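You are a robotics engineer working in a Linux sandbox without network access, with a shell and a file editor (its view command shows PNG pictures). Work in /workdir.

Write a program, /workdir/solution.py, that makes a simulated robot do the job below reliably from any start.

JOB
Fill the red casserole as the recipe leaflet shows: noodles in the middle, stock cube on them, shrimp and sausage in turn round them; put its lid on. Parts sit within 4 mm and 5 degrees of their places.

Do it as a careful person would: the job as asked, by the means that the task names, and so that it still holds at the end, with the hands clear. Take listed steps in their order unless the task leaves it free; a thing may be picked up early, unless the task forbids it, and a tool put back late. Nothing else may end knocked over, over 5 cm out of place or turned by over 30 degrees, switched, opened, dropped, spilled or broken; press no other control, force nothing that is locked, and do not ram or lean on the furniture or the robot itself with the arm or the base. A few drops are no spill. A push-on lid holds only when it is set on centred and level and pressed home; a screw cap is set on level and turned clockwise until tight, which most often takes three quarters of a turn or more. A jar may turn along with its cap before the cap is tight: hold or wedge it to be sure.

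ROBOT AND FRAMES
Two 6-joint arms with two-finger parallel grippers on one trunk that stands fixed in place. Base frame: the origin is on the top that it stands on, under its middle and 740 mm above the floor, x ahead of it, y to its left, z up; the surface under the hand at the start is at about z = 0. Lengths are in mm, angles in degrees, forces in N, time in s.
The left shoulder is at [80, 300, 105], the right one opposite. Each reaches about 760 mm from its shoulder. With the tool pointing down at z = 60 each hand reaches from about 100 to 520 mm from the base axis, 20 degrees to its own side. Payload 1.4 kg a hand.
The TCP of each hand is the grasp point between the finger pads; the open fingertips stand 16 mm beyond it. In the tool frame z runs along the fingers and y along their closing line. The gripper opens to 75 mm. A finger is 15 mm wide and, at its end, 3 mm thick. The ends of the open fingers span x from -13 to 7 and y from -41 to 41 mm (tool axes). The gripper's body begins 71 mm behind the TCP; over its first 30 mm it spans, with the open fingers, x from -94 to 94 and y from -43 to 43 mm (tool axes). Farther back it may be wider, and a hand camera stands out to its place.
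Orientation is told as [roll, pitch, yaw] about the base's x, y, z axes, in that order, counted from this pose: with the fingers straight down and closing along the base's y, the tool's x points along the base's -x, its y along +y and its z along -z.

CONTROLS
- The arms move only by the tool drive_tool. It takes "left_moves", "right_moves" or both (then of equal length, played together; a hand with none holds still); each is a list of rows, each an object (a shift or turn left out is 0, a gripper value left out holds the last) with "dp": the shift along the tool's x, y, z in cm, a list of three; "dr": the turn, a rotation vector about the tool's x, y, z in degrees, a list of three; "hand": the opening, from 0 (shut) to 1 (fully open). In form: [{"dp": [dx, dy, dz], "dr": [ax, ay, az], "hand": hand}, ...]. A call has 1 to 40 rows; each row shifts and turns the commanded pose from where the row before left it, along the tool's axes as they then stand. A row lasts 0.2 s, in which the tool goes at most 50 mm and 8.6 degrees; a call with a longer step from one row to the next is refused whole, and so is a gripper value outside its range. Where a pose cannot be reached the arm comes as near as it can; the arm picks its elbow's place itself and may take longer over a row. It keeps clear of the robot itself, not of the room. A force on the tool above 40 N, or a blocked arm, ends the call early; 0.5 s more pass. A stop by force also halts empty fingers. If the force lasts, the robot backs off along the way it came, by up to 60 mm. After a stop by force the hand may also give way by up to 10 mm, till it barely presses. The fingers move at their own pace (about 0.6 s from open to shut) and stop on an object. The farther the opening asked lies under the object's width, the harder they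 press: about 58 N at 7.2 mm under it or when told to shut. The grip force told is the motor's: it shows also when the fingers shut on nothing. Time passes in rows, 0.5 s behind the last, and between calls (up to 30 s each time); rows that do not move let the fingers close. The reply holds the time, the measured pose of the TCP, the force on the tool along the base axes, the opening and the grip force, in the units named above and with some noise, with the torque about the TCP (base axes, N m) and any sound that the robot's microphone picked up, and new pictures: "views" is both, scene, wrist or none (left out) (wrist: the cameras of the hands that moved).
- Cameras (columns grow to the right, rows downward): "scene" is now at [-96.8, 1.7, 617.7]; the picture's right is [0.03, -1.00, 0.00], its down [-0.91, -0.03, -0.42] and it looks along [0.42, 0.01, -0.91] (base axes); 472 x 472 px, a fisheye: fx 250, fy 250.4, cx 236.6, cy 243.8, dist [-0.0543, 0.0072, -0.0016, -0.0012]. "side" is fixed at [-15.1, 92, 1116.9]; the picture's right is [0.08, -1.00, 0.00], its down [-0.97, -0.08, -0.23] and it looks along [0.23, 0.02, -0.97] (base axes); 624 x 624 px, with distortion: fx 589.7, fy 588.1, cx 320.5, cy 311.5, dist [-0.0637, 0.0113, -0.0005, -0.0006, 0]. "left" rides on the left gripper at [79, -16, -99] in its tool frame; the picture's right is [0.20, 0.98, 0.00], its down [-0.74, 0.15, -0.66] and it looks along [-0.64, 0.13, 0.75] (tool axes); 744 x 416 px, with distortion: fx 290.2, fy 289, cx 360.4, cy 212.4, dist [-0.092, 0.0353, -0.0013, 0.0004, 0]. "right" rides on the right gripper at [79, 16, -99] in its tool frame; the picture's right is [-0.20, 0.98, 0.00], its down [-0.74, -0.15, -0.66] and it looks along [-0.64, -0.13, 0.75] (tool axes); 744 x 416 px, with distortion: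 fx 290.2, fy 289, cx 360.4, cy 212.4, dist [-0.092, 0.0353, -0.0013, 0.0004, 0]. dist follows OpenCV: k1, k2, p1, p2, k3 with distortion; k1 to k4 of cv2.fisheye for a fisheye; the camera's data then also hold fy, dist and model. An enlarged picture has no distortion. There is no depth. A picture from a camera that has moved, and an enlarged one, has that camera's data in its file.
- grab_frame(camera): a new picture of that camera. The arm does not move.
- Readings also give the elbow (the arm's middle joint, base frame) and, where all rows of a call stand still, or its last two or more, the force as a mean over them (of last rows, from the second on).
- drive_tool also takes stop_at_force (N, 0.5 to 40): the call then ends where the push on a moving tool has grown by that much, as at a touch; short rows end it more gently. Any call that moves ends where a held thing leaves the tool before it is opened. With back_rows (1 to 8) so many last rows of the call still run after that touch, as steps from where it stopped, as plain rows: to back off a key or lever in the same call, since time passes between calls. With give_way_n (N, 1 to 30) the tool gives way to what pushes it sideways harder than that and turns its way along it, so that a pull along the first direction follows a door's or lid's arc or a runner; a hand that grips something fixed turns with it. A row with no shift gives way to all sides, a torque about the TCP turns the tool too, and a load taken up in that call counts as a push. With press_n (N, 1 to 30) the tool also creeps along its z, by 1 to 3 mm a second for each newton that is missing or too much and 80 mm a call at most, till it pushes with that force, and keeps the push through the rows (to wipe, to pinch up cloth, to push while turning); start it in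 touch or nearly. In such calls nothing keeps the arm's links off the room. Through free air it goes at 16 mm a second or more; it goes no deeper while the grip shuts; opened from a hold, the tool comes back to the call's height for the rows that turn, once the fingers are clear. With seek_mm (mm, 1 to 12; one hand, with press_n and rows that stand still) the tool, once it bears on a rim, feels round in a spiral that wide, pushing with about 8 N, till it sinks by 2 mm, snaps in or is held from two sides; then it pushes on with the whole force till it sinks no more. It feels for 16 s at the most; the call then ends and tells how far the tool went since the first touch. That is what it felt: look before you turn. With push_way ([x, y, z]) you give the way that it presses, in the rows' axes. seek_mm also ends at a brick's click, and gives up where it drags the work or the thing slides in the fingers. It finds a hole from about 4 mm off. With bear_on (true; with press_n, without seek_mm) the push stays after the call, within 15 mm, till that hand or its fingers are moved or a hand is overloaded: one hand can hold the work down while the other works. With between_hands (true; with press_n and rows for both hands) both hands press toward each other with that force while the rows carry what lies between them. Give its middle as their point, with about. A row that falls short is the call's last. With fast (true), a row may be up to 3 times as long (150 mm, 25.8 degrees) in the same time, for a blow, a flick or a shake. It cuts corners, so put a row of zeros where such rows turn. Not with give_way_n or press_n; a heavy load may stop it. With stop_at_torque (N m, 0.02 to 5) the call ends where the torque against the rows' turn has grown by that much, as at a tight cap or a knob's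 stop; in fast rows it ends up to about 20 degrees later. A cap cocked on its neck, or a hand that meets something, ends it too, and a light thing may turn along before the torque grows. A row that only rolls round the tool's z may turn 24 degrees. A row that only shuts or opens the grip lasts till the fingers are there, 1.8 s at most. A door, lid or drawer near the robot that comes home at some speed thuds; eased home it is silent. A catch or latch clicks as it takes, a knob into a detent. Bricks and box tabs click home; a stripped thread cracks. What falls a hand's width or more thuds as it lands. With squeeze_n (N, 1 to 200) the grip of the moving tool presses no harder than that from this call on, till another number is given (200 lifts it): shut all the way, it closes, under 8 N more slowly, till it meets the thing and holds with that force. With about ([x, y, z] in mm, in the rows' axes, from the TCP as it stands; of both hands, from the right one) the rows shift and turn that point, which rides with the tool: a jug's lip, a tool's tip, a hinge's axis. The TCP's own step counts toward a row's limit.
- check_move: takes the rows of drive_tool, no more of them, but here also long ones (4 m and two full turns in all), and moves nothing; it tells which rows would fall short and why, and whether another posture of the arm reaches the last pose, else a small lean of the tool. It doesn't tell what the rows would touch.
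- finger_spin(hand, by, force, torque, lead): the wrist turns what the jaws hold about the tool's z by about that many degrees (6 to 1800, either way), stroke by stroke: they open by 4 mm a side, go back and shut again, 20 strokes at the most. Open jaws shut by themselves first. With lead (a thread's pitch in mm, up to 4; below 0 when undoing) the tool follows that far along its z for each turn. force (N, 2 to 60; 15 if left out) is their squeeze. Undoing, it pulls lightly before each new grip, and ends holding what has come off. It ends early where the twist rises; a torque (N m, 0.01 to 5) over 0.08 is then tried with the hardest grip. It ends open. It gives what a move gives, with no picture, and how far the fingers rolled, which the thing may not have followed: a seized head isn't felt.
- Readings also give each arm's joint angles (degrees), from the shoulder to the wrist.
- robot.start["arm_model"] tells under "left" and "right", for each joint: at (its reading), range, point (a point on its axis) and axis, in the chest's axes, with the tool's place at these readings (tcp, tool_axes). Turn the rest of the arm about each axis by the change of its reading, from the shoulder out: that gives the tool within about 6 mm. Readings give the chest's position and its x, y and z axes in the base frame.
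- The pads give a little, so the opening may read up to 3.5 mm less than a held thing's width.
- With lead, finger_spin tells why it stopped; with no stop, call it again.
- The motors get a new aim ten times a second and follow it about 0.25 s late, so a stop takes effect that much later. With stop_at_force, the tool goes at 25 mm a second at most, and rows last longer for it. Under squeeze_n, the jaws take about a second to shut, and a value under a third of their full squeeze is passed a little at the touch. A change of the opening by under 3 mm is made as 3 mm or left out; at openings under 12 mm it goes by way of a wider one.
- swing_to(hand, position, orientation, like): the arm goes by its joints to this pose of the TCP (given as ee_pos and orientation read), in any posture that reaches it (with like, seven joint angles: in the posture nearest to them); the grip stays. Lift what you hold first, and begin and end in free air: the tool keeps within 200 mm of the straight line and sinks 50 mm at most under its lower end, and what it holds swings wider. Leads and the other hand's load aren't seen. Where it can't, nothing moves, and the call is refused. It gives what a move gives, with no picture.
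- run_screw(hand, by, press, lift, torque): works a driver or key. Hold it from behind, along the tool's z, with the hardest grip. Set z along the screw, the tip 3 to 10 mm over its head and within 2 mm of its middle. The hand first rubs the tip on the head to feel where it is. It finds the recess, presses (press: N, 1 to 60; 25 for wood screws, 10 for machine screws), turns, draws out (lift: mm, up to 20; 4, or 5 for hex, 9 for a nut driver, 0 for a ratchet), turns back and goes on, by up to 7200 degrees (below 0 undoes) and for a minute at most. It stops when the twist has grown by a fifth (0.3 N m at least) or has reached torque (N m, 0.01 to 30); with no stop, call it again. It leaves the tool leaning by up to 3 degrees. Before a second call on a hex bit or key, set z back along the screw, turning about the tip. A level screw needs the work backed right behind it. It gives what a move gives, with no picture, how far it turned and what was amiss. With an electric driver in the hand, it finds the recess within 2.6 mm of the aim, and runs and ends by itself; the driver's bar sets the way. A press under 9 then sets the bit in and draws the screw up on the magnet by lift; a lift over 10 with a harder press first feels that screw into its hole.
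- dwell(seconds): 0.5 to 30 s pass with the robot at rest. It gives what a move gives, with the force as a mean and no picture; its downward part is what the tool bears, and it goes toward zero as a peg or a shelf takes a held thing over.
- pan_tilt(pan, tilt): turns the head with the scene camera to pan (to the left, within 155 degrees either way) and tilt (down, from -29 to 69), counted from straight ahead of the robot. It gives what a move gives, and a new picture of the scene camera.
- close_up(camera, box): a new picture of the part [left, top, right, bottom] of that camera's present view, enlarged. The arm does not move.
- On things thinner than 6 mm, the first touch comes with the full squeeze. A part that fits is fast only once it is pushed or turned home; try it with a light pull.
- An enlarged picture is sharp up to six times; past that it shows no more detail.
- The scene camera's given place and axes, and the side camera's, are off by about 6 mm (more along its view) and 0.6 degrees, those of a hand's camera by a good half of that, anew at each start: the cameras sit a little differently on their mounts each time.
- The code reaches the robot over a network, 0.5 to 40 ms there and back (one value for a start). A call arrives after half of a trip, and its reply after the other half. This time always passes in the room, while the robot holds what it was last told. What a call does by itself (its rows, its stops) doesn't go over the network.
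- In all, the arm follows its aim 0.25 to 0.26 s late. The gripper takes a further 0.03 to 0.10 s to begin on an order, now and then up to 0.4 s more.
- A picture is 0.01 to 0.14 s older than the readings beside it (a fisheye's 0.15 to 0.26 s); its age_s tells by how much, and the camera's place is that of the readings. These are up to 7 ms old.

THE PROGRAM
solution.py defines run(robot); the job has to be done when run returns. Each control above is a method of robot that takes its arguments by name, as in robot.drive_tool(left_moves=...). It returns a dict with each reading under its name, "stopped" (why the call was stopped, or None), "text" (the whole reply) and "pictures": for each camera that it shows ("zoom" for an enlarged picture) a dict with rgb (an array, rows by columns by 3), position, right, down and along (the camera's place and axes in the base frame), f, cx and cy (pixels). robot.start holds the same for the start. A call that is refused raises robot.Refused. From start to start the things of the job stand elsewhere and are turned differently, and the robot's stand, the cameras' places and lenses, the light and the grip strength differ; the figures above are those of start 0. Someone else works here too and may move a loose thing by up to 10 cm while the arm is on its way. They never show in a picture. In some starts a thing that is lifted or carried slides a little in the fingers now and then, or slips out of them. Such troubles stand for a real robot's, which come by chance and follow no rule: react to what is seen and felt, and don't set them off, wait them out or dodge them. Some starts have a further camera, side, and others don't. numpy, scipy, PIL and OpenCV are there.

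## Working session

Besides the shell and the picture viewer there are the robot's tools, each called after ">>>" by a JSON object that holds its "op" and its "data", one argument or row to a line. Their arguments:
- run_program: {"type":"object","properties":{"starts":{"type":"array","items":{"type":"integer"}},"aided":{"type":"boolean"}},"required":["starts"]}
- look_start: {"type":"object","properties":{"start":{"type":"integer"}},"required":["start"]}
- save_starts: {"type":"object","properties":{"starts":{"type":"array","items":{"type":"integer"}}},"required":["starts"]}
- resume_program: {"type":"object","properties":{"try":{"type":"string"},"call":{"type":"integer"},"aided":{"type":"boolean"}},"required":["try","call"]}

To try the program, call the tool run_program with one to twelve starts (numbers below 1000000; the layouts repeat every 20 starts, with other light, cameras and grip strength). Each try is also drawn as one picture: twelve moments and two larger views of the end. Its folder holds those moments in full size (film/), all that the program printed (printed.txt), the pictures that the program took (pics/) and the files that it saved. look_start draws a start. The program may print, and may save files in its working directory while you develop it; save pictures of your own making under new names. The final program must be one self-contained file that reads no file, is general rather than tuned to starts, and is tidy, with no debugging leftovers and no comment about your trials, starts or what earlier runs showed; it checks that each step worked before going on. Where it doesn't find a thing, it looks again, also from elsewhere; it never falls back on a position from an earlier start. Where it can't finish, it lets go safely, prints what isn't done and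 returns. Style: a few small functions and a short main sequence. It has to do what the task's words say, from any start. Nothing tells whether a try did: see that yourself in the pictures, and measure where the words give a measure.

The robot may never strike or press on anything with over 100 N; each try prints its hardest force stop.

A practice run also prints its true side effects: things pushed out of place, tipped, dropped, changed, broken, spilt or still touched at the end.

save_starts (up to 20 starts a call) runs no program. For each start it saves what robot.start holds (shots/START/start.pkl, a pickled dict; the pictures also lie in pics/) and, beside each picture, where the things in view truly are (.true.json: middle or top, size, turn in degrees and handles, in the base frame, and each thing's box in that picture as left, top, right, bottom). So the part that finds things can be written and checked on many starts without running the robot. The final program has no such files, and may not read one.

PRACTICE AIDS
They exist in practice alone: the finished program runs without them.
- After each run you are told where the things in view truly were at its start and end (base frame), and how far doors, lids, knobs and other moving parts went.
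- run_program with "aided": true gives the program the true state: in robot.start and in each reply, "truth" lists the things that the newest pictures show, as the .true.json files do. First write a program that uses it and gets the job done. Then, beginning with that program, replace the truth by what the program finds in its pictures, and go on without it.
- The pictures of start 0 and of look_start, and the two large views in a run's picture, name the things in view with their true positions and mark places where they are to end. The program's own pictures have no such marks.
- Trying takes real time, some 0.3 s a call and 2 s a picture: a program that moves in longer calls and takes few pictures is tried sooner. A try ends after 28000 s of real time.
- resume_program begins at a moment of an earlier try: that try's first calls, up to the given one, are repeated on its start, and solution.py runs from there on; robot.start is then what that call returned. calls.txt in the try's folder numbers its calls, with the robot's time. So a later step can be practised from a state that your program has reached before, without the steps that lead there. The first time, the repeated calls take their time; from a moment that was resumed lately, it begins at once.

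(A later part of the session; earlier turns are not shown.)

```bash
cd /workdir && cat src/h_moves.py src/i_main.py src/z_debug.py
```

```text
# ---------------------------------------------------------------- looking with the hands

def around(point, radius):
    return point + grid((-radius, radius), (-radius, radius), (-radius / 3, radius / 3))


def look_down(arm, scene, point, radius, distances=(230, 260, 300)):
    cost, joints = overhead(arm, scene, point, distances)
    if cost == np.inf:
        raise Trouble(f'the {arm.name} hand has no view from above')
    rise(arm)
    if arm.opening < 70:
        arm.grip(75)
    travel(arm, scene, joints)
    return arm.look(around(point, radius))


def best_placed(arms, scene, point, at_hand=None):
    """The arm with the best view of a point from high above; the other one is parked."""
    chosen = min(arms, key=lambda arm: overhead(arm, scene, point, (330,))[0] + 8 * (arm is not at_hand))
    for arm in arms:
        if arm is not chosen:
            park(arm, scene)
    return chosen


def casserole_in(view, scene):
    """The casserole's pose in a hand's view, which has to be about where it is believed to be."""
    pot, marks = fit_casserole(view, scene.pot, 12, [5, 5, 2, .3, .3, 1.5])
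    print('  ring', untwist(inv(scene.pot) @ pot).round(1), marks.shape[1])  # DEBUG
    if marks.shape[1] < 20 or np.greater(difference(pot, scene.pot), (6, 3)).any():
        raise Trouble('the casserole is not where it was')
    return pot


def refit(view, thing, reach):
    """Corrects the pose of a thing that lies level; tells whether it is there."""
    pose, quality = fit_thing([view], thing.kind, thing.pose, [4, 4, .4, .3, .3, 8], reach)
    if quality > .5:
        thing.pose, thing.quality = pose, quality
    return quality > .5


def inspect(arms, scene, at_hand=None):
    """Looks into the casserole, from a second height if need be, and measures each thing in it."""
    middle, expected = scene.pot[:3, 3], scene.contents()
    arm = best_placed(arms, scene, middle, at_hand)
    for distance in (330, 290):
        view = look_down(arm, scene, middle, 125, (distance,))
        correction = scene.pot @ inv(casserole_in(view, scene))
        view.pose = correction @ view.pose
        found = [thing for thing in expected if refit(view, thing, 7)]
        if len(found) < len(expected) or not at_hand:
            free = view.silhouette([apply(scene.pot, circle(RIM_RADIUS - 6, RIM_Z))]) & view.clear
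            free &= ~view.silhouette([shape for thing in found for shape in thing.shapes(2)])
            found += find_things(view, free, scene.ground)
        if len(found) >= len(expected):
            break
    scene.things = [thing for thing in scene.things if thing not in expected] + found
    scene.vantage = arm, distance, correction
    for thing in found:
        view = arm.look(around(thing.middle, max(thing.kind.half) + 8))
        view.pose = correction @ view.pose
        refit(scene.unhidden(view, thing), thing, 4)


def search(arms, scene, kind):
    """Looks with the hands for things that the head does not see: all round the casserole and over the board."""
    spots = [*apply(scene.pot, circle(165, 15, 6)), *apply(scene.board, grid((0, -120, 150, 280), (0, -120), (15,)))]
    for spot in spots:
        arm = best_placed(arms, scene, spot)
        if overhead(arm, scene, spot, (330,))[0] < np.inf:
            view = look_down(arm, scene, spot, 130, (330,))
            scene.things += scene.new_things(view, scene.things)
        found = [thing for thing in scene.things if thing.kind.family is kind and not scene.inside(thing.middle)]
        if found:
            park(arm, scene)
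            return found
    raise Trouble(f'no {kind.name} is to be seen')


def size_up(arm, scene, thing):
    """Looks down on a thing, and corrects its pose and those of its neighbours."""
    view = look_down(arm, scene, thing.middle, max(thing.kind.half) + 40)
    before = thing.middle
    starts = guesses(view, thing.kind.family, before, 16, scene.ground)
    kind, pose, quality = recognise([view], [(thing.kind, thing.pose)] + starts)
    print('  size', kind.name, (pose[:3, 3] - before).round(1), round(quality, 2))  # DEBUG
    if quality < .4:
        raise Trouble(f'the {kind.name} is not where it was')
    thing.kind, thing.pose, thing.quality = kind, pose, quality
    for other in scene.things:
        if other is not thing and norm(other.middle - before) < 100 and not scene.inside(other.middle):
            guess = shift(*(thing.middle - before)[:2]) @ other.pose
            pose, quality = fit_thing([view], other.kind, guess, [6, 6, .5, .2, .2, 10], 9)
            if quality > .5:
                other.pose = pose
    return view


# ---------------------------------------------------------------- handling

def hover(arm, scene, tool, opening):
    """Brings the hand, opened as far as given, to just above a tool pose."""
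    path = column(arm, raised(tool, HOVER))
    rise(arm)
    travel(arm, scene, path[-1])
    arm.grip(opening)
    arm.follow(path[-2::-1], 14)
    with suppress(Hindered):
        arm.settle(raised(tool, HOVER), 2)


def descend(arm, tool, pause=3):
    """Goes down to a tool pose, taking aim once more at a height above it."""
    try:
        arm.line(raised(tool, pause + 2))
        arm.settle(raised(tool, pause), 2 if pause < 5 else 1)
        arm.settle(tool)
    except Hindered:
        if norm((arm.pose - tool)[:3, 3] * [1, 1, .6]) > 4.5:
            raise


def reach_for(arms, scene, move, goals):
    """Brings the hand over a thing, measures it from two sides and plans anew until the plan holds."""
    arm, thing = move.arm, move.thing
    top = size_up(arm, scene, thing)
    for _ in range(4):
        move = choose_move(arms, [arm], scene, [thing], goals)
        hover(arm, scene, move.tool, move.opening)
        near = arm.look(around(thing.middle, max(thing.kind.half) + 16))
        views, planned = [scene.unhidden(view, thing) for view in (top, near)], thing.kind
        others = [guess for guess in guesses(top, planned.family, thing.middle, 5, scene.ground)
                  if guess[0] is not planned]
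        kind, pose, quality = recognise(views, [(planned, thing.pose)] + others)
        frame = nearest_alike(kind, pose, move.frame)
        print('  hover', kind.name, bool(kind.upright), untwist(inv(move.frame) @ frame).round(1), 'tilt', slant(pose).round(), 'q', round(quality, 2), 'cost', round(move.cost), 'tool', slant(move.tool @ DOWN).round())  # DEBUG
        if quality < .4:
            raise Trouble(f'the {kind.name} is not where it was')
        if kind.turns > 4 and slant(pose) < 5:
            frame = shift(*(frame - move.frame)[:3, 3]) @ move.frame
        thing.kind, thing.pose = kind, pose
        if kind is planned and np.less(difference(frame, move.frame), (6, 8)).all():
            if grasp_costs(arm, scene, frame[None], [move.grasp], TAKING_GAP, thing).min() < TOUCHING:
                return replace(move, frame=frame)
    raise Trouble(f'the fingers have no room beside the {thing.kind.name}')


def take(scene, move):
    """Grips the thing below the hand and checks the grip."""
    arm, thing, grasp = move.arm, move.thing, move.grasp
    descend(arm, move.tool)
    arm.grip(0, squeeze_n=thing.kind.squeeze)
    print('  grip', round(arm.opening, 1), 'of', round(grasp.width, 1), 'left', untwist(inv(move.tool) @ arm.pose).round(1))  # DEBUG
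    if not 2 * min(thing.kind.half[:2]) - 7 < arm.opening < grasp.width + 3:
        arm.grip(move.opening)
        raise Trouble(f'the fingers missed the {thing.kind.name}')
    hold = inv(arm.pose) @ move.frame
    hold[1, 3] = inv(grasp.pose)[1, 3]
    arm.load = Load(thing, hold, arm.opening, move.frame)
    scene.things = [other for other in scene.things if other is not thing]


def check_load(arm, view):
    """Notes whether the load has slid in the fingers; a small change is put down to the picture."""
    load = arm.load
    if arm.opening < load.width - 9:
        raise Trouble(f'the {load.thing.kind.name} has slipped out')
    pose, quality = fit_thing([view], load.thing.kind, arm.pose @ load.hold, [4, 4, 3, 5, 5, 5], 9)
    print('  held', untwist(inv(load.hold) @ inv(arm.pose) @ pose).round(1), round(quality, 2), round(arm.opening, 1))  # DEBUG
    if quality > .6 and np.greater(difference(pose, arm.pose @ load.hold), (6, 10)).any():
        print('  SLID')  # DEBUG
        load.hold = inv(arm.pose) @ pose


def set_down(arm, scene, goal, error):
    """Carries the load to a pose, allowing for the error with which the arm meets it, and lets go of it there."""
    load, kind = arm.load, arm.load.thing.kind
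    top, aim = TRAVEL_Z + 40 * (kind is KNOB), about(goal, error)
    rise(arm, top)
    travel(arm, scene, column(arm, aim @ inv(load.hold), top)[-1], 25)
    view = arm.look()
    check_load(arm, view)
    if scene.inside(goal[:3, 3]):
        casserole_in(view, scene)
    if grasp_costs(arm, scene, goal[None], [Grasp(inv(load.hold), load.width)], 0, None).min() > TOUCHING:
        raise Trouble(f'the {kind.name} sits too badly in the fingers')
    tool = aim @ inv(load.hold)
    arm.follow(column(arm, raised(tool, HOVER * .6), top)[-2::-1], 12)
    descend(arm, tool, 11 if kind is KNOB else 3)
    print('  down', untwist(inv(aim) @ arm.pose @ load.hold).round(1), 'error', untwist(error)[[0, 1, 5]].round(1))  # DEBUG

    let_go(arm)
    scene.things.append(Thing(kind, goal))


def let_go(arm):
    arm.load = None
    arm.grip(min(arm.opening + 2 * LEAVING_GAP + 1, 75))
    arm.line(raised(arm.pose, HOVER / 2), 8)
    rise(arm)


def put_aside(arm, scene):
    """Sets the load down on a free spot, or else where it was taken from."""
    load = arm.load
    goals = np.array([load.origin])
    if load.thing.kind is not KNOB:
        goals = np.vstack([resting(load.thing.kind, free_spots(scene, load.thing)).reshape(-1, 4, 4), goals])
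    costs = grasp_costs(arm, scene, goals, [Grasp(inv(load.hold), load.width)], LEAVING_GAP, None)
    tool = shift(z=1) @ (goals[costs.argmin()] if costs.min() < TOUCHING else load.origin) @ inv(load.hold)
    top = TRAVEL_Z + 40 * (load.thing.kind is KNOB)
    path = column(arm, tool, top)
    rise(arm, top)
    travel(arm, scene, path[-1], 25)
    arm.follow(path[-2::-1], 10)
    let_go(arm)


def clear_away(arms, scene):
    """Frees the hands, whatever they were doing, and parks them."""
    for arm, _ in product(arms, range(3)):
        try:
            if arm.load and arm.opening > 8:
                put_aside(arm, scene)
            arm.load = None
            park(arm, scene)
        except Trouble as trouble:
            print('While clearing away:', trouble)
            with suppress(Trouble):
                arm.back_away()


def transfer(arms, scene, things, goals):
    """Takes one of the things to one of the goals, or nearer to that. The arms are parked at first.

    A thing in the casserole is known better than the arm meets it, so it is moved by just what it lacks.
    """
    move = choose_move(arms, arms, scene, things, goals)
    print(' move', move.thing.kind.name, move.thing.middle.round(), move.arm.name, round(move.cost), '->', move.goal[:3, 3].round(), slant(move.goal).round())  # DEBUG
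    known, error = move.thing.pose, np.eye(4)
    try:
        move = reach_for(arms, scene, move, goals)
        take(scene, move)
    except Trouble:
        move.thing.failed.append(move)
        raise
    known = nearest_alike(move.thing.kind, known, move.frame)
    if scene.inside(known[:3, 3]) and np.less(difference(known, move.frame), (8, 9)).all():
        error = shift(*(move.frame - known)[:2, 3]) @ turn('z', heading(move.frame @ inv(known)))
    set_down(move.arm, scene, move.goal, error)
    return move


def push_home(arms, scene, thing, place):
    """Pushes a noodle block toward its place with the shut fingers, where it sticks out most; gives the arm, if any."""
    now = inv(place) @ nearest_alike(NOODLES, thing.pose, place)
    faces = [turn('z', yaw) @ shift(along, depth) for yaw, depth, alongs in
             ((90, 23, (-30, 0, 30)), (-90, 23, (-30, 0, 30)), (0, 45, (0,)), (180, 45, (0,))) for along in alongs]
    proud = np.array([(inv(face) @ now @ face)[1, 3] for face in faces])
    worth = proud * [1.3 if min(np.abs(face[:2, 3])) < 1 else 1 for face in faces]
    for number in np.argsort(-worth)[:3]:
        end = place @ faces[number] @ shift(y=FINGER_BACK)
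        frames = end @ shift(y=proud[number] + 4) @ alike(BLADE)
        costs = np.array([grasp_costs(arm, scene, frames, grasps(BLADE), 0, None) for arm in arms])
        if proud[number] > 1 and costs.min() < TOUCHING:
            which, way, tilt = np.unravel_index(costs.argmin(), costs.shape)
            arm, blade = arms[which], alike(BLADE)[way] @ grasps(BLADE)[tilt].pose
            print(' push', arm.name, faces[number][:2, 3].round(), proud[number].round(1), costs.min().round())  # DEBUG
            start = frames[way] @ grasps(BLADE)[tilt].pose
            hover(arm, scene, start, 0)
            descend(arm, start)
            arm.line(end @ shift(y=1.2) @ blade, 3)
            arm.settle(end @ blade)
            arm.line(start, 6)
            rise(arm)
            thing.pose = place @ faces[number] @ shift(y=-proud[number]) @ inv(faces[number]) @ now
            return arm
    return None


# ---------------------------------------------------------------- the job

def misfit(thing, place):
    """How far a thing is from a place, as a share of what the job allows."""
    offset = inv(place) @ nearest_alike(thing.kind, thing.pose, place)
    askew = 0 if thing.kind is SAUSAGE else abs(heading(offset))
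    return max(norm(offset[:2, 3]) / 4, askew / 5, slant(offset) / 10, 9 * bool(thing.kind.upright))


def open_step(scene, limits):
    """The first kind in the recipe that is not yet in place: the numbers of its open places, and the things for them."""
    for kind, places in RECIPE:
        spare, numbers = [thing for thing in scene.things if thing.kind.family is kind], []
        for number, place in enumerate(scene.pot @ places):
            good = [thing for thing in spare if misfit(thing, place) < limits[kind, number]]
            if good:
                spare.remove(good[0])
                limits[kind, number] = max(limits[kind, number], .8)
            else:
                numbers.append(number)
        if numbers:
            return kind, numbers, spare
    return None


def fill_one(arms, scene, limits, kind, numbers, spare):
    """Puts right a thing that lies wrongly in the casserole, or else fetches the next one."""
    places = scene.pot @ dict(RECIPE)[kind][numbers]
    strays = [thing for thing in spare if scene.inside(thing.middle)]
    paired = kind is NOODLES and sum(thing.kind is NOODLES for thing in scene.contents()) > len(strays[:1])
    if strays:
        thing, nearest = min(product(strays, range(len(places))), key=lambda pair: misfit(pair[0], places[pair[1]]))
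        spare, places = [thing], places[[nearest]]
        limits[kind, numbers[nearest]] += .04
        pusher = paired and misfit(thing, places[0]) < 4 and push_home(arms, scene, thing, places[0])
        if pusher:
            return inspect(arms, scene, pusher)
    if paired:     # a finger needs room between the two blocks
        places = shift(*(places[:, :3, 3] - scene.pot[:3, 3]).T * [[.38], [.38], [0]]) @ places
    move = transfer(arms, scene, spare or search(arms, scene, kind), np.vstack(places[:, None] @ alike(kind)))
    if strays or scene.inside(move.goal[:3, 3]):
        inspect(arms, scene, move.arm)


def fill(arms, scene):
    limits = {(kind, number): .6 for kind, places in RECIPE for number in range(len(places))}
    troubles, unsure = 0, False
    for _ in range(60):
        try:
            clear_away(arms, scene)
            scene.survey()
            if unsure:
                inspect(arms, scene)
                clear_away(arms, scene)
            unsure, step = False, open_step(scene, limits)
            print(' '.join(f'{t.kind.name[:2]}{min(misfit(t, p) for p in scene.pot @ dict(RECIPE)[t.kind.family]):.2f}' for t in scene.contents() if t.kind.family in dict(RECIPE)))  # DEBUG
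            if not step:
                return
            fill_one(arms, scene, limits, *step)
        except Trouble as trouble:
            print('Looking again:', trouble)
            troubles, unsure = troubles + 1, True
            if troubles > 14:
                raise
    raise Trouble('the parts did not all come to their places')


def knob_on_casserole(scene, seat):
    """The lid's knob as it is seen from where the filling was measured, or None if it is not over the casserole."""
    arm, distance, correction = scene.vantage
    view = look_down(arm, scene, scene.pot[:3, 3], 125, (distance,))
    view.pose = correction @ view.pose
    knob = Thing(*recognise([view], guesses(view, KNOB, seat[:3, 3], 60, scene.ground)))
    view = arm.look(around(knob.middle, 28))
    view.pose = correction @ view.pose
    return knob if refit(view, knob, 4) else None


def put_lid_on(arms, scene):
    for attempt in range(8):
        try:
            clear_away(arms, scene)
            seat = scene.pot @ shift(z=SEAT_Z + KNOB_Z)
            knob = knob_on_casserole(scene, seat) if attempt else None
            print(' lid', knob and ((knob.pose - seat)[:3, 3], knob.quality))  # DEBUG
            if knob and norm((knob.pose - seat)[:2, 3]) < 2 + .15 * attempt:
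                return
            clear_away(arms, scene)
            if not knob:
                scene.survey()
                knob, seat = Thing(KNOB, scene.lid @ shift(z=KNOB_Z)), scene.pot @ shift(z=SEAT_Z + KNOB_Z)
            scene.things = [thing for thing in scene.things if thing.kind is not KNOB]
            transfer(arms, scene, [knob], seat @ shift(z=-1.5) @ alike(KNOB))
        except Trouble as trouble:
            print('Looking again:', trouble)
    raise Trouble('the lid is not seated')


def calibrated(arms, scene):
    """The arms that could be calibrated, each in a time in which the casserole stood still."""
    ready = []
    for arm, _ in product(arms, range(3)):
        if arm not in ready:
            try:
                calibrate(arm, scene)
                ready.append(arm)
            except Trouble as trouble:
                print('Looking again:', trouble)
            clear_away(arms, scene)
            if scene.follow_casserole(scene.look()) and arm in ready:
                ready.remove(arm)
            if arm not in ready:
                arm.flaws = FLAWS.copy()
    if not ready:
        raise Trouble('no arm could be calibrated')
    return ready


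def run(robot):
    arms, scene = [Arm(robot, 'left'), Arm(robot, 'right')], None
    try:
        for arm in arms:
            arm.follow([arm.parked * [0, 1, 1, 1, 1, 1], arm.parked])
        scene = Scene(robot)
        ready = calibrated(arms, scene)
        fill(ready, scene)
        put_lid_on(ready, scene)
        print('The casserole is filled and its lid is on.')
    except (Trouble, robot.Refused) as trouble:
        print('Not done:', trouble)
    if scene:
        clear_away(arms, scene)


# ---------------------------------------------------------------- DEBUG harness
import builtins, pickle, sys, time, traceback
np.set_printoptions(precision=1, suppress=True, linewidth=200)
CALLS, NOTES, LOG, LINES = [], [], [], []
STATE = dict(n=0, clock=0, scene=None, truth=None, now=None, pot=None)
NAMES = {'shrimp': 'boiled shrimp', 'sausage': 'smoked sausage chunk', 'noodle block': 'half noodle block', 'stock cube': 'stock cube', 'lid': 'casserole lid'}
def TRUE(kind, pose):
    """True pose of the nearest such thing relative to a believed one: dx dy dz dyaw tilt."""
    found = [t for t in STATE['now'] or [] if t['name'] == NAMES.get(kind.name)]
    if not found or STATE['pot'] is None: return '-'
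    pot = shift(*STATE['pot']['centre'][:2]) @ turn('z', STATE['pot']['yaw'])
    mine = STATE['scene'].pot
    frame = mine @ inv(min(pot @ turn('z', [0, 180]), key=lambda p: difference(p, mine)[1]))
    poses = [(frame @ shift(*t['centre']) @ turn('z', t['yaw']) @ shift(z=23 * (kind is KNOB)), t['tilt']) for t in found]
    true, tilt = min(poses, key=lambda p: norm((p[0] - pose)[:3, 3]))
    period = 360 / kind.turns
    yaw = 0 if kind.turns > 4 else (heading(true) - heading(pose) + period / 2) % period - period / 2
    return '<%.1f %.1f %.1f %.0f t%d>' % (*(true - pose)[:3, 3], yaw, tilt)
def NOTE(tag, **more):
    NOTES.append(dict(n=STATE['n'], tag=tag, **more))
def print(*a):
    text = re.sub(r'-?0\.(?=[ \]])', '0', re.sub(r' +', ' ', ' '.join(map(str, a)))).replace('[ ', '[').replace(' ]', ']')
    LINES.append(f"[{STATE['n']} {STATE['clock']:.0f}] {text}")
class Spy:
    def __init__(s, robot): s.r = robot; s.start = robot.start; s.Refused = robot.Refused
    def __getattr__(s, name):
        def f(**k):
            STATE['n'] += 1
            r = getattr(s.r, name)(**k)
            STATE['clock'] = r.get('clock', STATE['clock'])
            if name == 'close_up': STATE['truth'] = r.get('truth')
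            if r.get('truth') is not None: STATE['now'] = r['truth']
            for t in r.get('truth') or []:
                if t['name'] == 'red casserole': STATE['pot'] = t
            CALLS.append((STATE['n'], name, STATE['clock'], r.get('truth'), {x: r.get(x) for x in ('left_opening', 'right_opening', 'left_force', 'right_force', 'left_joint angles', 'right_joint angles')}))
            return r
        return f
def _log(view, **more):
    sc = STATE['scene']; names = [f.name for f in traceback.extract_stack()[-6:-2]]
    kd = lambda k: (k.name, bool(k.upright))
    LOG.append(dict(n=STATE['n'], by=names, pose=view.pose, focal=view.focal, centre=view.centre, truth=STATE['truth'], pot=getattr(sc, 'pot', None),
                    board=getattr(sc, 'board', None), lid=getattr(sc, 'lid', None), things=[(kd(t.kind), t.pose) for t in sc.things], **more))
    return view
_look, _slook, _run = Arm.look, Scene.look, run
def look(self, points=None):
    v = _look(self, points)
    return _log(v, arm=self.name, tool=self.pose, opening=self.opening, at=None if points is None else points.mean(0), motors=self.motors, flaws=self.flaws.copy(), mount=self.mount,
                load=self.load and ((self.load.thing.kind.name, bool(self.load.thing.kind.upright)), self.load.hold))
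def slook(self, points=None):
    STATE['scene'] = self
    return _log(_slook(self, points), arm=None)
Arm.look, Scene.look = look, slook
def run(robot):
    try:
        _run(Spy(robot))
    except Exception:
        builtins.print(traceback.format_exc()[-700:])
        print(traceback.format_exc())
    open('dbg.txt', 'w').write('\n'.join(LINES) + '\n')
    builtins.print('cpu', round(time.process_time()), 'again', sum('Looking again' in l for l in LINES), [l for l in LINES if 'done' in l or 'filled' in l][-1:])
    pickle.dump(LOG, open('log.pkl', 'wb')); pickle.dump((CALLS, NOTES), open('calls.pkl', 'wb'))
```

```bash
cd /workdir && cat src/c_casserole.py src/d_things.py src/e_sight.py
```

```text
# ---------------------------------------------------------------- the casserole
# Its own frame: the origin under its middle, x to the right and y along the handles, as on the leaflet.

RIM_RADIUS, RIM_Z, FLOOR_Z = 110.0, 68.0, 5.0
HANDLE_Z = 54.0


def handle_marks():
    """Points on the middle line of the two handles, and the level direction across it."""
    legs = [([side * (30.2 - .15 * (out - 118)), end * out, HANDLE_Z], [side, .15 * end, 0])
            for end, side, out in product((1, -1), (1, -1), range(120, 136, 3))]
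    return np.array(legs).transpose(1, 0, 2)


def ridges(view, image, points, across, width, reach, contrast):
    """Finds a bright line of the image near each point; gives which were found, and their rays."""
    offsets = np.arange(-reach - width, reach + width + .1, .25)
    side = int(width * 4)
    profiles = view.sample(image, points[:, None] + across[:, None] * offsets[:, None])
    height = np.nan_to_num(profiles[:, side:-side] - np.maximum(profiles[:, :-2 * side], profiles[:, 2 * side:]))
    found = np.flatnonzero(height.max(1) > contrast)
    window = height[found].argmax(1)[:, None] + np.arange(2 * side + 1)
    bump = profiles[found[:, None], window]
    bump = np.nan_to_num(np.clip(bump - (bump[:, [side]] + bump[:, [0, -1]].max(1)[:, None]) / 2, 0, None))
    middle = (bump * offsets[window]).sum(1) / bump.sum(1)
    return found, view.rays(view.pixels(points[found] + across[found] * middle[:, None]))


def rim_image(view):
    rgb = cv2.GaussianBlur(view.rgb, (0, 0), .7)
    return (rgb[..., 0] - rgb[..., 1:].mean(2)) / (rgb.sum(2) + 30)


def handle_image(view):
    return -np.log(cv2.GaussianBlur(view.rgb, (0, 0), .7)[..., 0].clip(45))


def sight_marks(view, pot, reach):
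    """The rim's red line and the black handles: points, directions along them, and the rays that show them."""
    marks = []
    for image, (points, across), width, contrast in (
            (rim_image(view), (circle(RIM_RADIUS, RIM_Z, 120), circle(1, 0, 120)), 3.25, .05),
            (handle_image(view), handle_marks(), 10, .35)):
        image = np.where(view.clear, image, np.nan)
        found, rays = ridges(view, image, apply(pot, points), across @ pot[:3, :3].T, width, reach, contrast)
        marks.append([points[found], np.cross([0, 0, 1], across[found]), rays])
    return np.concatenate(marks, axis=1)


def mark_misses(marks, camera, pot):
    """By how many mm the rays miss their marks."""
    points, along, rays = marks
    local = inv(pot) @ camera
    normals = np.cross(rays @ local[:3, :3].T, along)
    return ((points - local[:3, 3]) * normals).sum(1) / norm(normals, axis=1)


def fit_casserole(view, pot, reach, spread):
    """The casserole's pose as this view shows it, within a spread in its own axes, and the marks that fit it."""
    change = np.zeros(6)
    for reach, scale in ((reach, reach / 6), (min(reach, 8), 1), (4, .4), (3, .3)):
        marks = sight_marks(view, pot @ twist(change), reach)
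        change = least_squares(
            lambda x: np.r_[soften(mark_misses(marks, view.pose, pot @ twist(x)) / scale) / 2, x / spread], change).x
    pot = pot @ twist(change)
    return pot, marks[:, np.abs(mark_misses(marks, view.pose, pot)) < .9]


def calibrate(arm, scene):
    """Learns how the arm differs from its readings, from pictures of the casserole in many postures."""
    views = []
    for joints in calibration_postures(arm, scene):
        travel(arm, scene, joints)
        views.append(arm.look())

    def misses(numbers):
        arm.flaws = FLAWS + numbers.reshape(FLAWS.shape) * FLAW_SPREAD
        return np.concatenate([mark_misses(marks, arm.camera_at(*view.posture), scene.pot)
                               for view, marks in sightings] + [[]])

    numbers = np.zeros(FLAWS.size)
    for reach in (32, 20, 8):
        for view in views:
            view.pose = arm.camera_at(*view.posture)
        sightings = [(view, fit_casserole(view, scene.pot, reach, [reach, reach, 5, 1, 1, 3])[1])
                     for view in views]
        sightings = [(view, marks) for view, marks in sightings if marks.shape[1] >= 40]
        numbers = least_squares(lambda x: np.r_[.6 * soften(misses(x) * 8 / reach), x], numbers).x
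    error = np.abs(misses(numbers))
    print('cal', arm.name, len(sightings), np.percentile(error, [50, 90]).round(2), arm.flaws[:3].round(1).tolist())  # DEBUG
    if len(sightings) < 6 or np.percentile(error, 75) > 1.2:
        raise Trouble(f'the {arm.name} arm could not be calibrated')


def calibration_postures(arm, scene, count=10):
    """Widely differing postures from which the hand's camera has a good view of the rim."""
    x, y = scene.pot[:2, 3]
    low, high = [150, y - 330, TRAVEL_Z, -10, -20, -105], [x + 80, y + 150, TRAVEL_Z + 50, 45, 20, 105]
    x, y, z, tilt, lean, roll = np.random.default_rng(0).uniform(low, high, (5000, 6)).T
    swing = np.degrees(np.arctan2(y - arm.origin[1, 3], x - arm.origin[0, 3]))
    poses = shift(x, y, z) @ turn('z', swing) @ turn('y', 180 - tilt) @ turn('x', lean) @ turn('z', roll)
    joints = inverse(arm.shoulder, poses)
    cameras = inv(poses @ arm.lens) @ scene.pot
    rim = apply(cameras, circle(RIM_RADIUS, RIM_Z))
    across, down = rim[..., 0] / np.abs(rim[..., 2]), rim[..., 1] / np.abs(rim[..., 2])
    seen = (rim[..., 2] > 0) & (np.abs(across) < 1.2) & (np.abs(down) < .68) & (np.abs(across) > down + .4)
    above = apply(inv(cameras), np.zeros((1, 3)))[:, 0] - [0, 0, RIM_Z]
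    good = (arm.spare(joints) > 4) & (seen.mean(1) > .55) & (norm(above[:, :2], axis=1) < 1.6 * above[:, 2])
    joints = joints[good][clearance(arm, scene, poses[good], 75) > 18]
    if len(joints) < count:
        raise Trouble(f'the {arm.name} arm has no view of the casserole')
    chosen = [0]
    while len(chosen) < count:
        chosen.append(norm((joints[:, None] - joints[chosen]) * [2, 1.5, 1, 1, 1, .5], axis=2).min(1).argmax())
    return sorted(joints[chosen], key=lambda posture: posture[5])


# ---------------------------------------------------------------- the things

@dataclass(eq=False)
class Kind:
    name: str
    half: tuple              # half its size
    rounding: float          # the corner radius of its outline from above
    pieces: list             # point sets whose convex hulls make up its shape
    turns: int               # how often it looks the same in a full turn
    warmth: tuple = ()       # the range of its colour, from the end that is nearer to zero
    glossy: bool = False     # whether its lower half takes on the colour of the ground
    sheen: float = 0         # how far it seems to stand off the casserole's wall because it mirrors it
    grip_yaws: tuple = ()    # ways in which the fingers may close on it
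    rough_yaws: tuple = ()   # further ways, in which it may turn as they close
    tip_gap: float = 6       # how far the fingertips stay above its foot
    squeeze: float = 6       # N
    upright: 'Kind' = None   # what it is when stood up, if it lies on its side

    @property
    def family(self):
        return self.upright or self


@dataclass(eq=False)
class Solid:
    """A box with rounded upright edges."""
    pose: np.ndarray
    half: tuple
    rounding: float = 0

    def distance(self, points):
        local = np.abs(apply(inv(self.pose), points)) - self.half
        corner = local[..., :2] + self.rounding
        side = norm(np.maximum(corner, 0), axis=-1) + np.minimum(corner.max(-1), 0) - self.rounding
        return np.hypot(np.maximum(side, 0), np.maximum(local[..., 2], 0)) + np.minimum(
            np.maximum(side, local[..., 2]), 0)

    def corners(self):
        return np.maximum(apply(self.pose, block(self.half, 0)), [-np.inf, -np.inf, 0])


@dataclass(eq=False)
class Thing:
    kind: Kind
    pose: np.ndarray
    quality: float = 1                           # how well its outline fitted
    surveyed: np.ndarray = None                  # its place as the head's camera saw it
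    failed: list = field(default_factory=list)   # the moves that did not work on it

    @property
    def middle(self):
        return self.pose[:3, 3]

    @property
    def solid(self):
        return Solid(self.pose, self.kind.half, self.kind.rounding)

    def shapes(self, grown=0):
        return [apply(self.pose, piece * (1 + grown / np.array(self.kind.half))) for piece in self.kind.pieces]


def lathe(*rings):
    return np.vstack([circle(radius, z, 36) for radius, z in rings])


def block(half, bevel):
    return np.vstack([grid((1, -1), (1, -1), (1, -1)) * (np.array(half) - bevel * (1 - axis)) for axis in np.eye(3)])


def chain(*beads):
    """A bent body through beads given by x, y, z, radius and half height."""
    ball = np.vstack([circle(np.cos(angle), np.sin(angle), 16) for angle in np.radians(range(-88, 89, 22))])
    beads = [ball * [radius, radius, height] + [x, y, z] for x, y, z, radius, height in beads]
    return [np.vstack(pair) for pair in zip(beads, beads[1:])]


def fallen(kind):
    """The same thing on its side, with its axis along x."""
    return replace(kind, half=kind.half[::-1], rounding=min(kind.rounding, 4), turns=2, upright=kind,
                   pieces=[apply(turn('y', 90), piece) for piece in kind.pieces],
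                   grip_yaws=(0, 90), rough_yaws=(20, 40, 70, 110, 140, 160))


def alike(kind):
    """The turns that leave a thing looking the same."""
    return turn('z', np.arange(kind.turns) * 360 / kind.turns)


def nearest_alike(kind, pose, other):
    """The same thing's pose, turned as nearly like another as it looks the same."""
    poses = pose @ alike(kind)
    return poses[(poses[:, :3, :3] * other[:3, :3]).sum((1, 2)).argmax()]


NOODLES = Kind('noodle block', (23, 45, 12), 0, [block((23, 44.5, 10), 2.6)], 2, (-.12, -.33),
               grip_yaws=(90,), rough_yaws=(65, 77, 103, 115), squeeze=12)
SHRIMP = Kind('shrimp', (20.5, 16.5, 7.5), 13,
              chain((-11.5, -9.9, -1.8, 7.6, 5.7), (-14.2, -1.8, -.3, 7.2, 5.3), (-9.4, 5.5, .3, 8.7, 7.2),
                    (-1.6, 8.7, .3, 8.9, 7.3), (7, 5.3, 0, 9.7, 8.2), (11.5, -4, 0, 9.8, 7)), 1, (.05, 2),
              grip_yaws=(90, 99, -77, -87), rough_yaws=(*range(-60, 61, 20), *range(120, 241, 20)),
              tip_gap=-.5, sheen=1.2)
SAUSAGE = Kind('sausage', (16.5, 16.5, 14), 16.5,
               [lathe((13.8, -13.6), (15.8, -10.4), (16.7, -4), (16.7, 4), (15.8, 10.4), (13.8, 13.6))], 24, (.15, 2),
               glossy=True, grip_yaws=(0,))
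CUBE = Kind('stock cube', (10.5, 10.5, 9.5), 0, [block((10.5, 10.5, 9.5), .6)], 4, (.05, 2),
            grip_yaws=(0,), rough_yaws=(15, 30, 60, 75), tip_gap=4)
KNOB = Kind('lid', (17, 17, 6), 17, [lathe((16, -6), (17, -4), (17, 4), (15, 6)), lathe((8, -6), (8, -20)),
                                     lathe((15, -22), (9, -18))], 24, grip_yaws=(0,), tip_gap=-3, squeeze=200)
HOLED_ROUND = Kind('holed sausage round', (17, 17, 10.5), 17, [lathe((15, -10.5), (17, 0), (15, 10.5))], 24, (.15, 2))
PEPPER = Kind('pepper square', (16, 16, 5), 5, [block((16, 16, 5), 3)], 4, (-.35, -3))
BLADE = Kind('shut fingers', (9, 0, 12), 0, [block((9, 0, 12), 0)], 2, grip_yaws=(0,), tip_gap=13)
FINGER_BACK = 4.9
POSTURES = {SAUSAGE: [SAUSAGE, fallen(SAUSAGE)], PEPPER: [PEPPER], NOODLES: [NOODLES], SHRIMP: [SHRIMP],
            CUBE: [CUBE, fallen(CUBE)]}
KNOB_Z, LID_RADIUS, SEAT_Z = 52.0, 113.0, 60.0

# The leaflet's steps: what goes in, and its places in the casserole's frame.
QUARTERS = turn('z', [0, 90, 180, 270])
RECIPE = [(NOODLES, shift([23.8, -23.8], 0, FLOOR_Z + 12)),
          (SHRIMP, QUARTERS @ shift(-27.1, 76.3, FLOOR_Z + 7.5) @ turn('z', -6)),
          (SAUSAGE, QUARTERS @ shift(29.3, 71, FLOOR_Z + 14)),
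          (CUBE, shift([0], 0, FLOOR_Z + 24 + 9.5))]


# ---------------------------------------------------------------- seeing things

def tone(view, kind):
    """1 where the picture has the colour of the kind, 0 on what lies behind it."""
    if kind is KNOB:
        return np.clip(-view.contrast([1, 0, 0]) / .3 - .7, 0, 1) * np.clip(2 - np.abs(view.warmth) / .05, 0, 1)
    return np.clip(view.warmth / (kind.warmth[0] * .7 + np.sign(kind.warmth[0]) * .06), 0, 1)


def hull_order(flat):
    return cv2.convexHull(np.float32(flat * 1000), returnPoints=False)[:, 0]


def covered(points, corners):
    """Which flat points lie within a convex polygon."""
    sides, offsets = np.roll(corners, -1, 0) - corners, points[:, None] - corners
    return (sides[:, 0] * offsets[..., 1] - sides[:, 1] * offsets[..., 0] > 0).all(1)


def outline(kind, camera):
    """Points round a thing's outline, and the directions along it and out of it; all in the thing's axes."""
    loops = [piece[hull_order(flatten(piece, camera))] for piece in kind.pieces]
    found = []
    for loop in loops:
        loop = np.vstack([loop, loop[0]])
        way = np.r_[0, np.cumsum(norm(np.diff(flatten(loop, camera), axis=0), axis=1))] * norm(camera[:3, 3])
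        stops = np.arange(0, way[-1], max(kind.half) / 14)
        behind, points, ahead = (np.array([np.interp(stops + lead, way, axis, period=way[-1]) for axis in loop.T]).T
                                 for lead in (-1, 0, 1))
        out = np.cross(ahead - behind, points - camera[:3, 3])
        found.append([points, ahead - behind, out / norm(out, axis=1)[:, None]])
    found = np.concatenate(found, axis=1)
    beside = flatten(found[0] + .05 * found[2], camera)
    return found[:, ~np.any([covered(beside, flatten(loop, camera)) for loop in loops], axis=0)]


def steps(view, image, points, out, reach):
    """Finds where the image drops from 1 to 0 near each point; gives which were found, and their rays."""
    side, pitch = 7, .25
    offsets = np.arange(-reach - side * pitch, reach + side * pitch + .1, pitch)
    profiles = view.sample(image, points[:, None] + out[:, None] * offsets[:, None])
    windows = np.lib.stride_tricks.sliding_window_view(profiles, 2 * side + 1, axis=1)
    drop = np.nan_to_num(windows[..., :side].mean(2) - windows[..., -side:].mean(2))
    drop *= 1 - .3 * np.abs(offsets[side:-side]) / reach
    found = np.flatnonzero(drop.max(1) > .3)
    best = drop[found].argmax(1)
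    window = windows[found, best]
    high, low = window[:, :3].mean(1), window[:, -3:].mean(1)
    share = np.clip((window.mean(1) - low) / np.maximum(high - low, .1), 0, 1)
    edge = offsets[side + best] + (share - .5) * (2 * side + 1) * pitch
    return found, view.rays(view.pixels(points[found] + out[found] * edge[:, None]))


def sight_outline(view, image, kind, pose, reach):
    """The marks on the part of a thing's outline that is in sight, and how many there should be."""
    points, along, out = outline(kind, inv(pose) @ view.pose)
    spots = apply(pose, points)
    shown = np.flatnonzero(view.shows(spots) & (spots[:, 2] > pose[2, 3] - (5 if kind.glossy else 99)))
    if not len(shown):
        return np.zeros((3, 0, 3)), 0
    found, rays = steps(view, image, spots[shown], out[shown] @ pose[:3, :3].T, reach)
    return np.array([points[shown[found]], along[shown[found]], rays]), len(shown)


def fit_thing(views, kind, pose, spread, reach=6):
    """The pose that fits the outlines best within a spread along the base axes, and how well, from 0 to 1."""
    def misses(change):
        moved = about(pose, twist(change))
        return [mark_misses(marks, view.pose, moved) for view, (marks, _) in zip(views, sightings)]

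    images, change = [tone(view, kind) for view in views], np.zeros(6)
    for reach in np.linspace(reach, 2.5, 3):
        sightings = [sight_outline(view, image, kind, about(pose, twist(change)), reach)
                     for view, image in zip(views, images)]
        change = least_squares(lambda x: np.r_[soften(np.concatenate(misses(x)) * 3 / reach) / 2, x / spread],
                               change, x_scale=spread, ftol=1e-3).x
    qualities = [np.exp(-(miss / (1 + view.pixel_size(pose[:3, 3]))) ** 2).sum() / count
                 for view, miss, (_, count) in zip(views, misses(change), sightings) if count >= 20]
    return about(pose, twist(change)), min(qualities, default=0)


def match(view, kind, spot, reach, ground):
    """The level pose near a spot at which a thing's silhouette best covers its colour."""
    sight = (spot - view.pose[:3, 3]) / norm(spot - view.pose[:3, 3])
    across = np.cross(view.pose[:3, 1], sight) / norm(np.cross(view.pose[:3, 1], sight))
    plane = np.array([across, np.cross(sight, across)])
    size = int(norm(kind.half)) + 6
    offsets = np.arange(-size - reach, size + reach + 1)
    image = np.where(view.clear, tone(view, kind) - .5, 0)
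    patch = np.nan_to_num(view.sample(image, spot + np.dstack(np.meshgrid(offsets, offsets)) @ plane))
    options = []
    for spin in turn('z', np.arange(0, 360 / kind.turns, 15)):
        inside = np.uint8(fill_hulls((2 * size + 1,) * 2, (apply(spin, p) @ plane.T + size for p in kind.pieces)))
        template = 2 * np.float32(inside) - cv2.dilate(inside, np.ones((7, 7)))
        _, score, _, corner = cv2.minMaxLoc(cv2.matchTemplate(patch, template, cv2.TM_CCORR))
        options.append((score, spot + np.subtract(corner, reach) @ plane, spin))
    _, point, spin = max(options, key=lambda option: option[0])
    for _ in range(2):
        point = view.at_height(point, ground(point, kind) + kind.half[2])
    return shift(*point) @ spin


def recognise(views, starts, doubt=1):
    """The kind, pose and quality that fit best from some first guesses; level unless a tilt fits beyond doubt."""
    rise = .5 if len(views) == 1 else 4
    fits = [(kind, *fit_thing(views, kind, levelled(pose), [6, 6, rise, .2, .2, 15])) for kind, pose in starts]
    if max(fit[2] for fit in fits) < .95 - doubt:
        for (kind, pose, _), (x, y) in product(list(fits), ((1, 0), (-1, 0), (0, 1), (0, -1))):
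            pose, quality = fit_thing(views, kind, about(pose, twist([0, 0, 0, 22 * x, 22 * y, 0])),
                                      [6, 6, rise, 15, 15, 15])
            fits.append((kind, pose, quality - (doubt + .04 * bool(kind.upright) if 10 < slant(pose) < 55 else 1)))
    return max(fits, key=lambda fit: fit[2])


def guesses(view, family, spot, reach, ground):
    return [(kind, match(view, kind, spot, reach, ground)) for kind in POSTURES.get(family, [family])]


def has_hole(view, pose):
    """Whether the top of an upright piece of sausage has a dark hole in it."""
    top = view.at_height(pose[:3, 3] + [0, 0, 10.5], pose[2, 3] + 10.5)
    patch = view.sample(view.logs[..., 0], top + grid(range(-7, 8), range(-7, 8), [0])[None])
    return np.percentile(patch, 6) < np.percentile(patch, 75) - .55


def has_colours(view, thing, coloured):
    """Whether most of a thing has its colour, with a red tail on a shrimp and nothing red about the cube."""
    body = view.silhouette(thing.shapes()) & view.clear
    red = (view.warmth[body] > .22).sum() / max(body.sum(), 1)
    return coloured[body].sum() > .6 * body.sum() and {SHRIMP: red > .03, CUBE: red < .03}.get(thing.kind.family, True)


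def find_things(view, free, ground):
    """The things within the free part of a picture."""
    things = []
    for family in POSTURES:
        low, high = sorted(family.warmth)
        coloured = (view.warmth > low) & (view.warmth < high) & ((view.contrast([1, -1, 0]) > 0) | (low < 0))
        mask = cv2.morphologyEx(np.uint8(coloured & free), cv2.MORPH_CLOSE, np.ones((3, 3)))
        for _ in range(16):
            _, deepest, _, pixel = cv2.minMaxLoc(cv2.distanceTransform(mask, cv2.DIST_L2, 3))
            spot = view.at_height(apply(view.pose, view.rays([pixel]))[0], 20)
            if deepest * view.pixel_size(spot) < .55 * min(family.half):
                break
            cv2.circle(mask, pixel, int(deepest * 1.3), 0, -1)
            thing = Thing(*recognise([view], guesses(view, family, spot, int(max(family.half)), ground)))
            if thing.quality > .4 and has_colours(view, thing, coloured & free):
                if family is SAUSAGE and has_hole(view, thing.pose):
                    thing.kind = HOLED_ROUND
                things.append(thing)
                free = free & ~view.silhouette(thing.shapes(2))
                mask &= free
    return things
```

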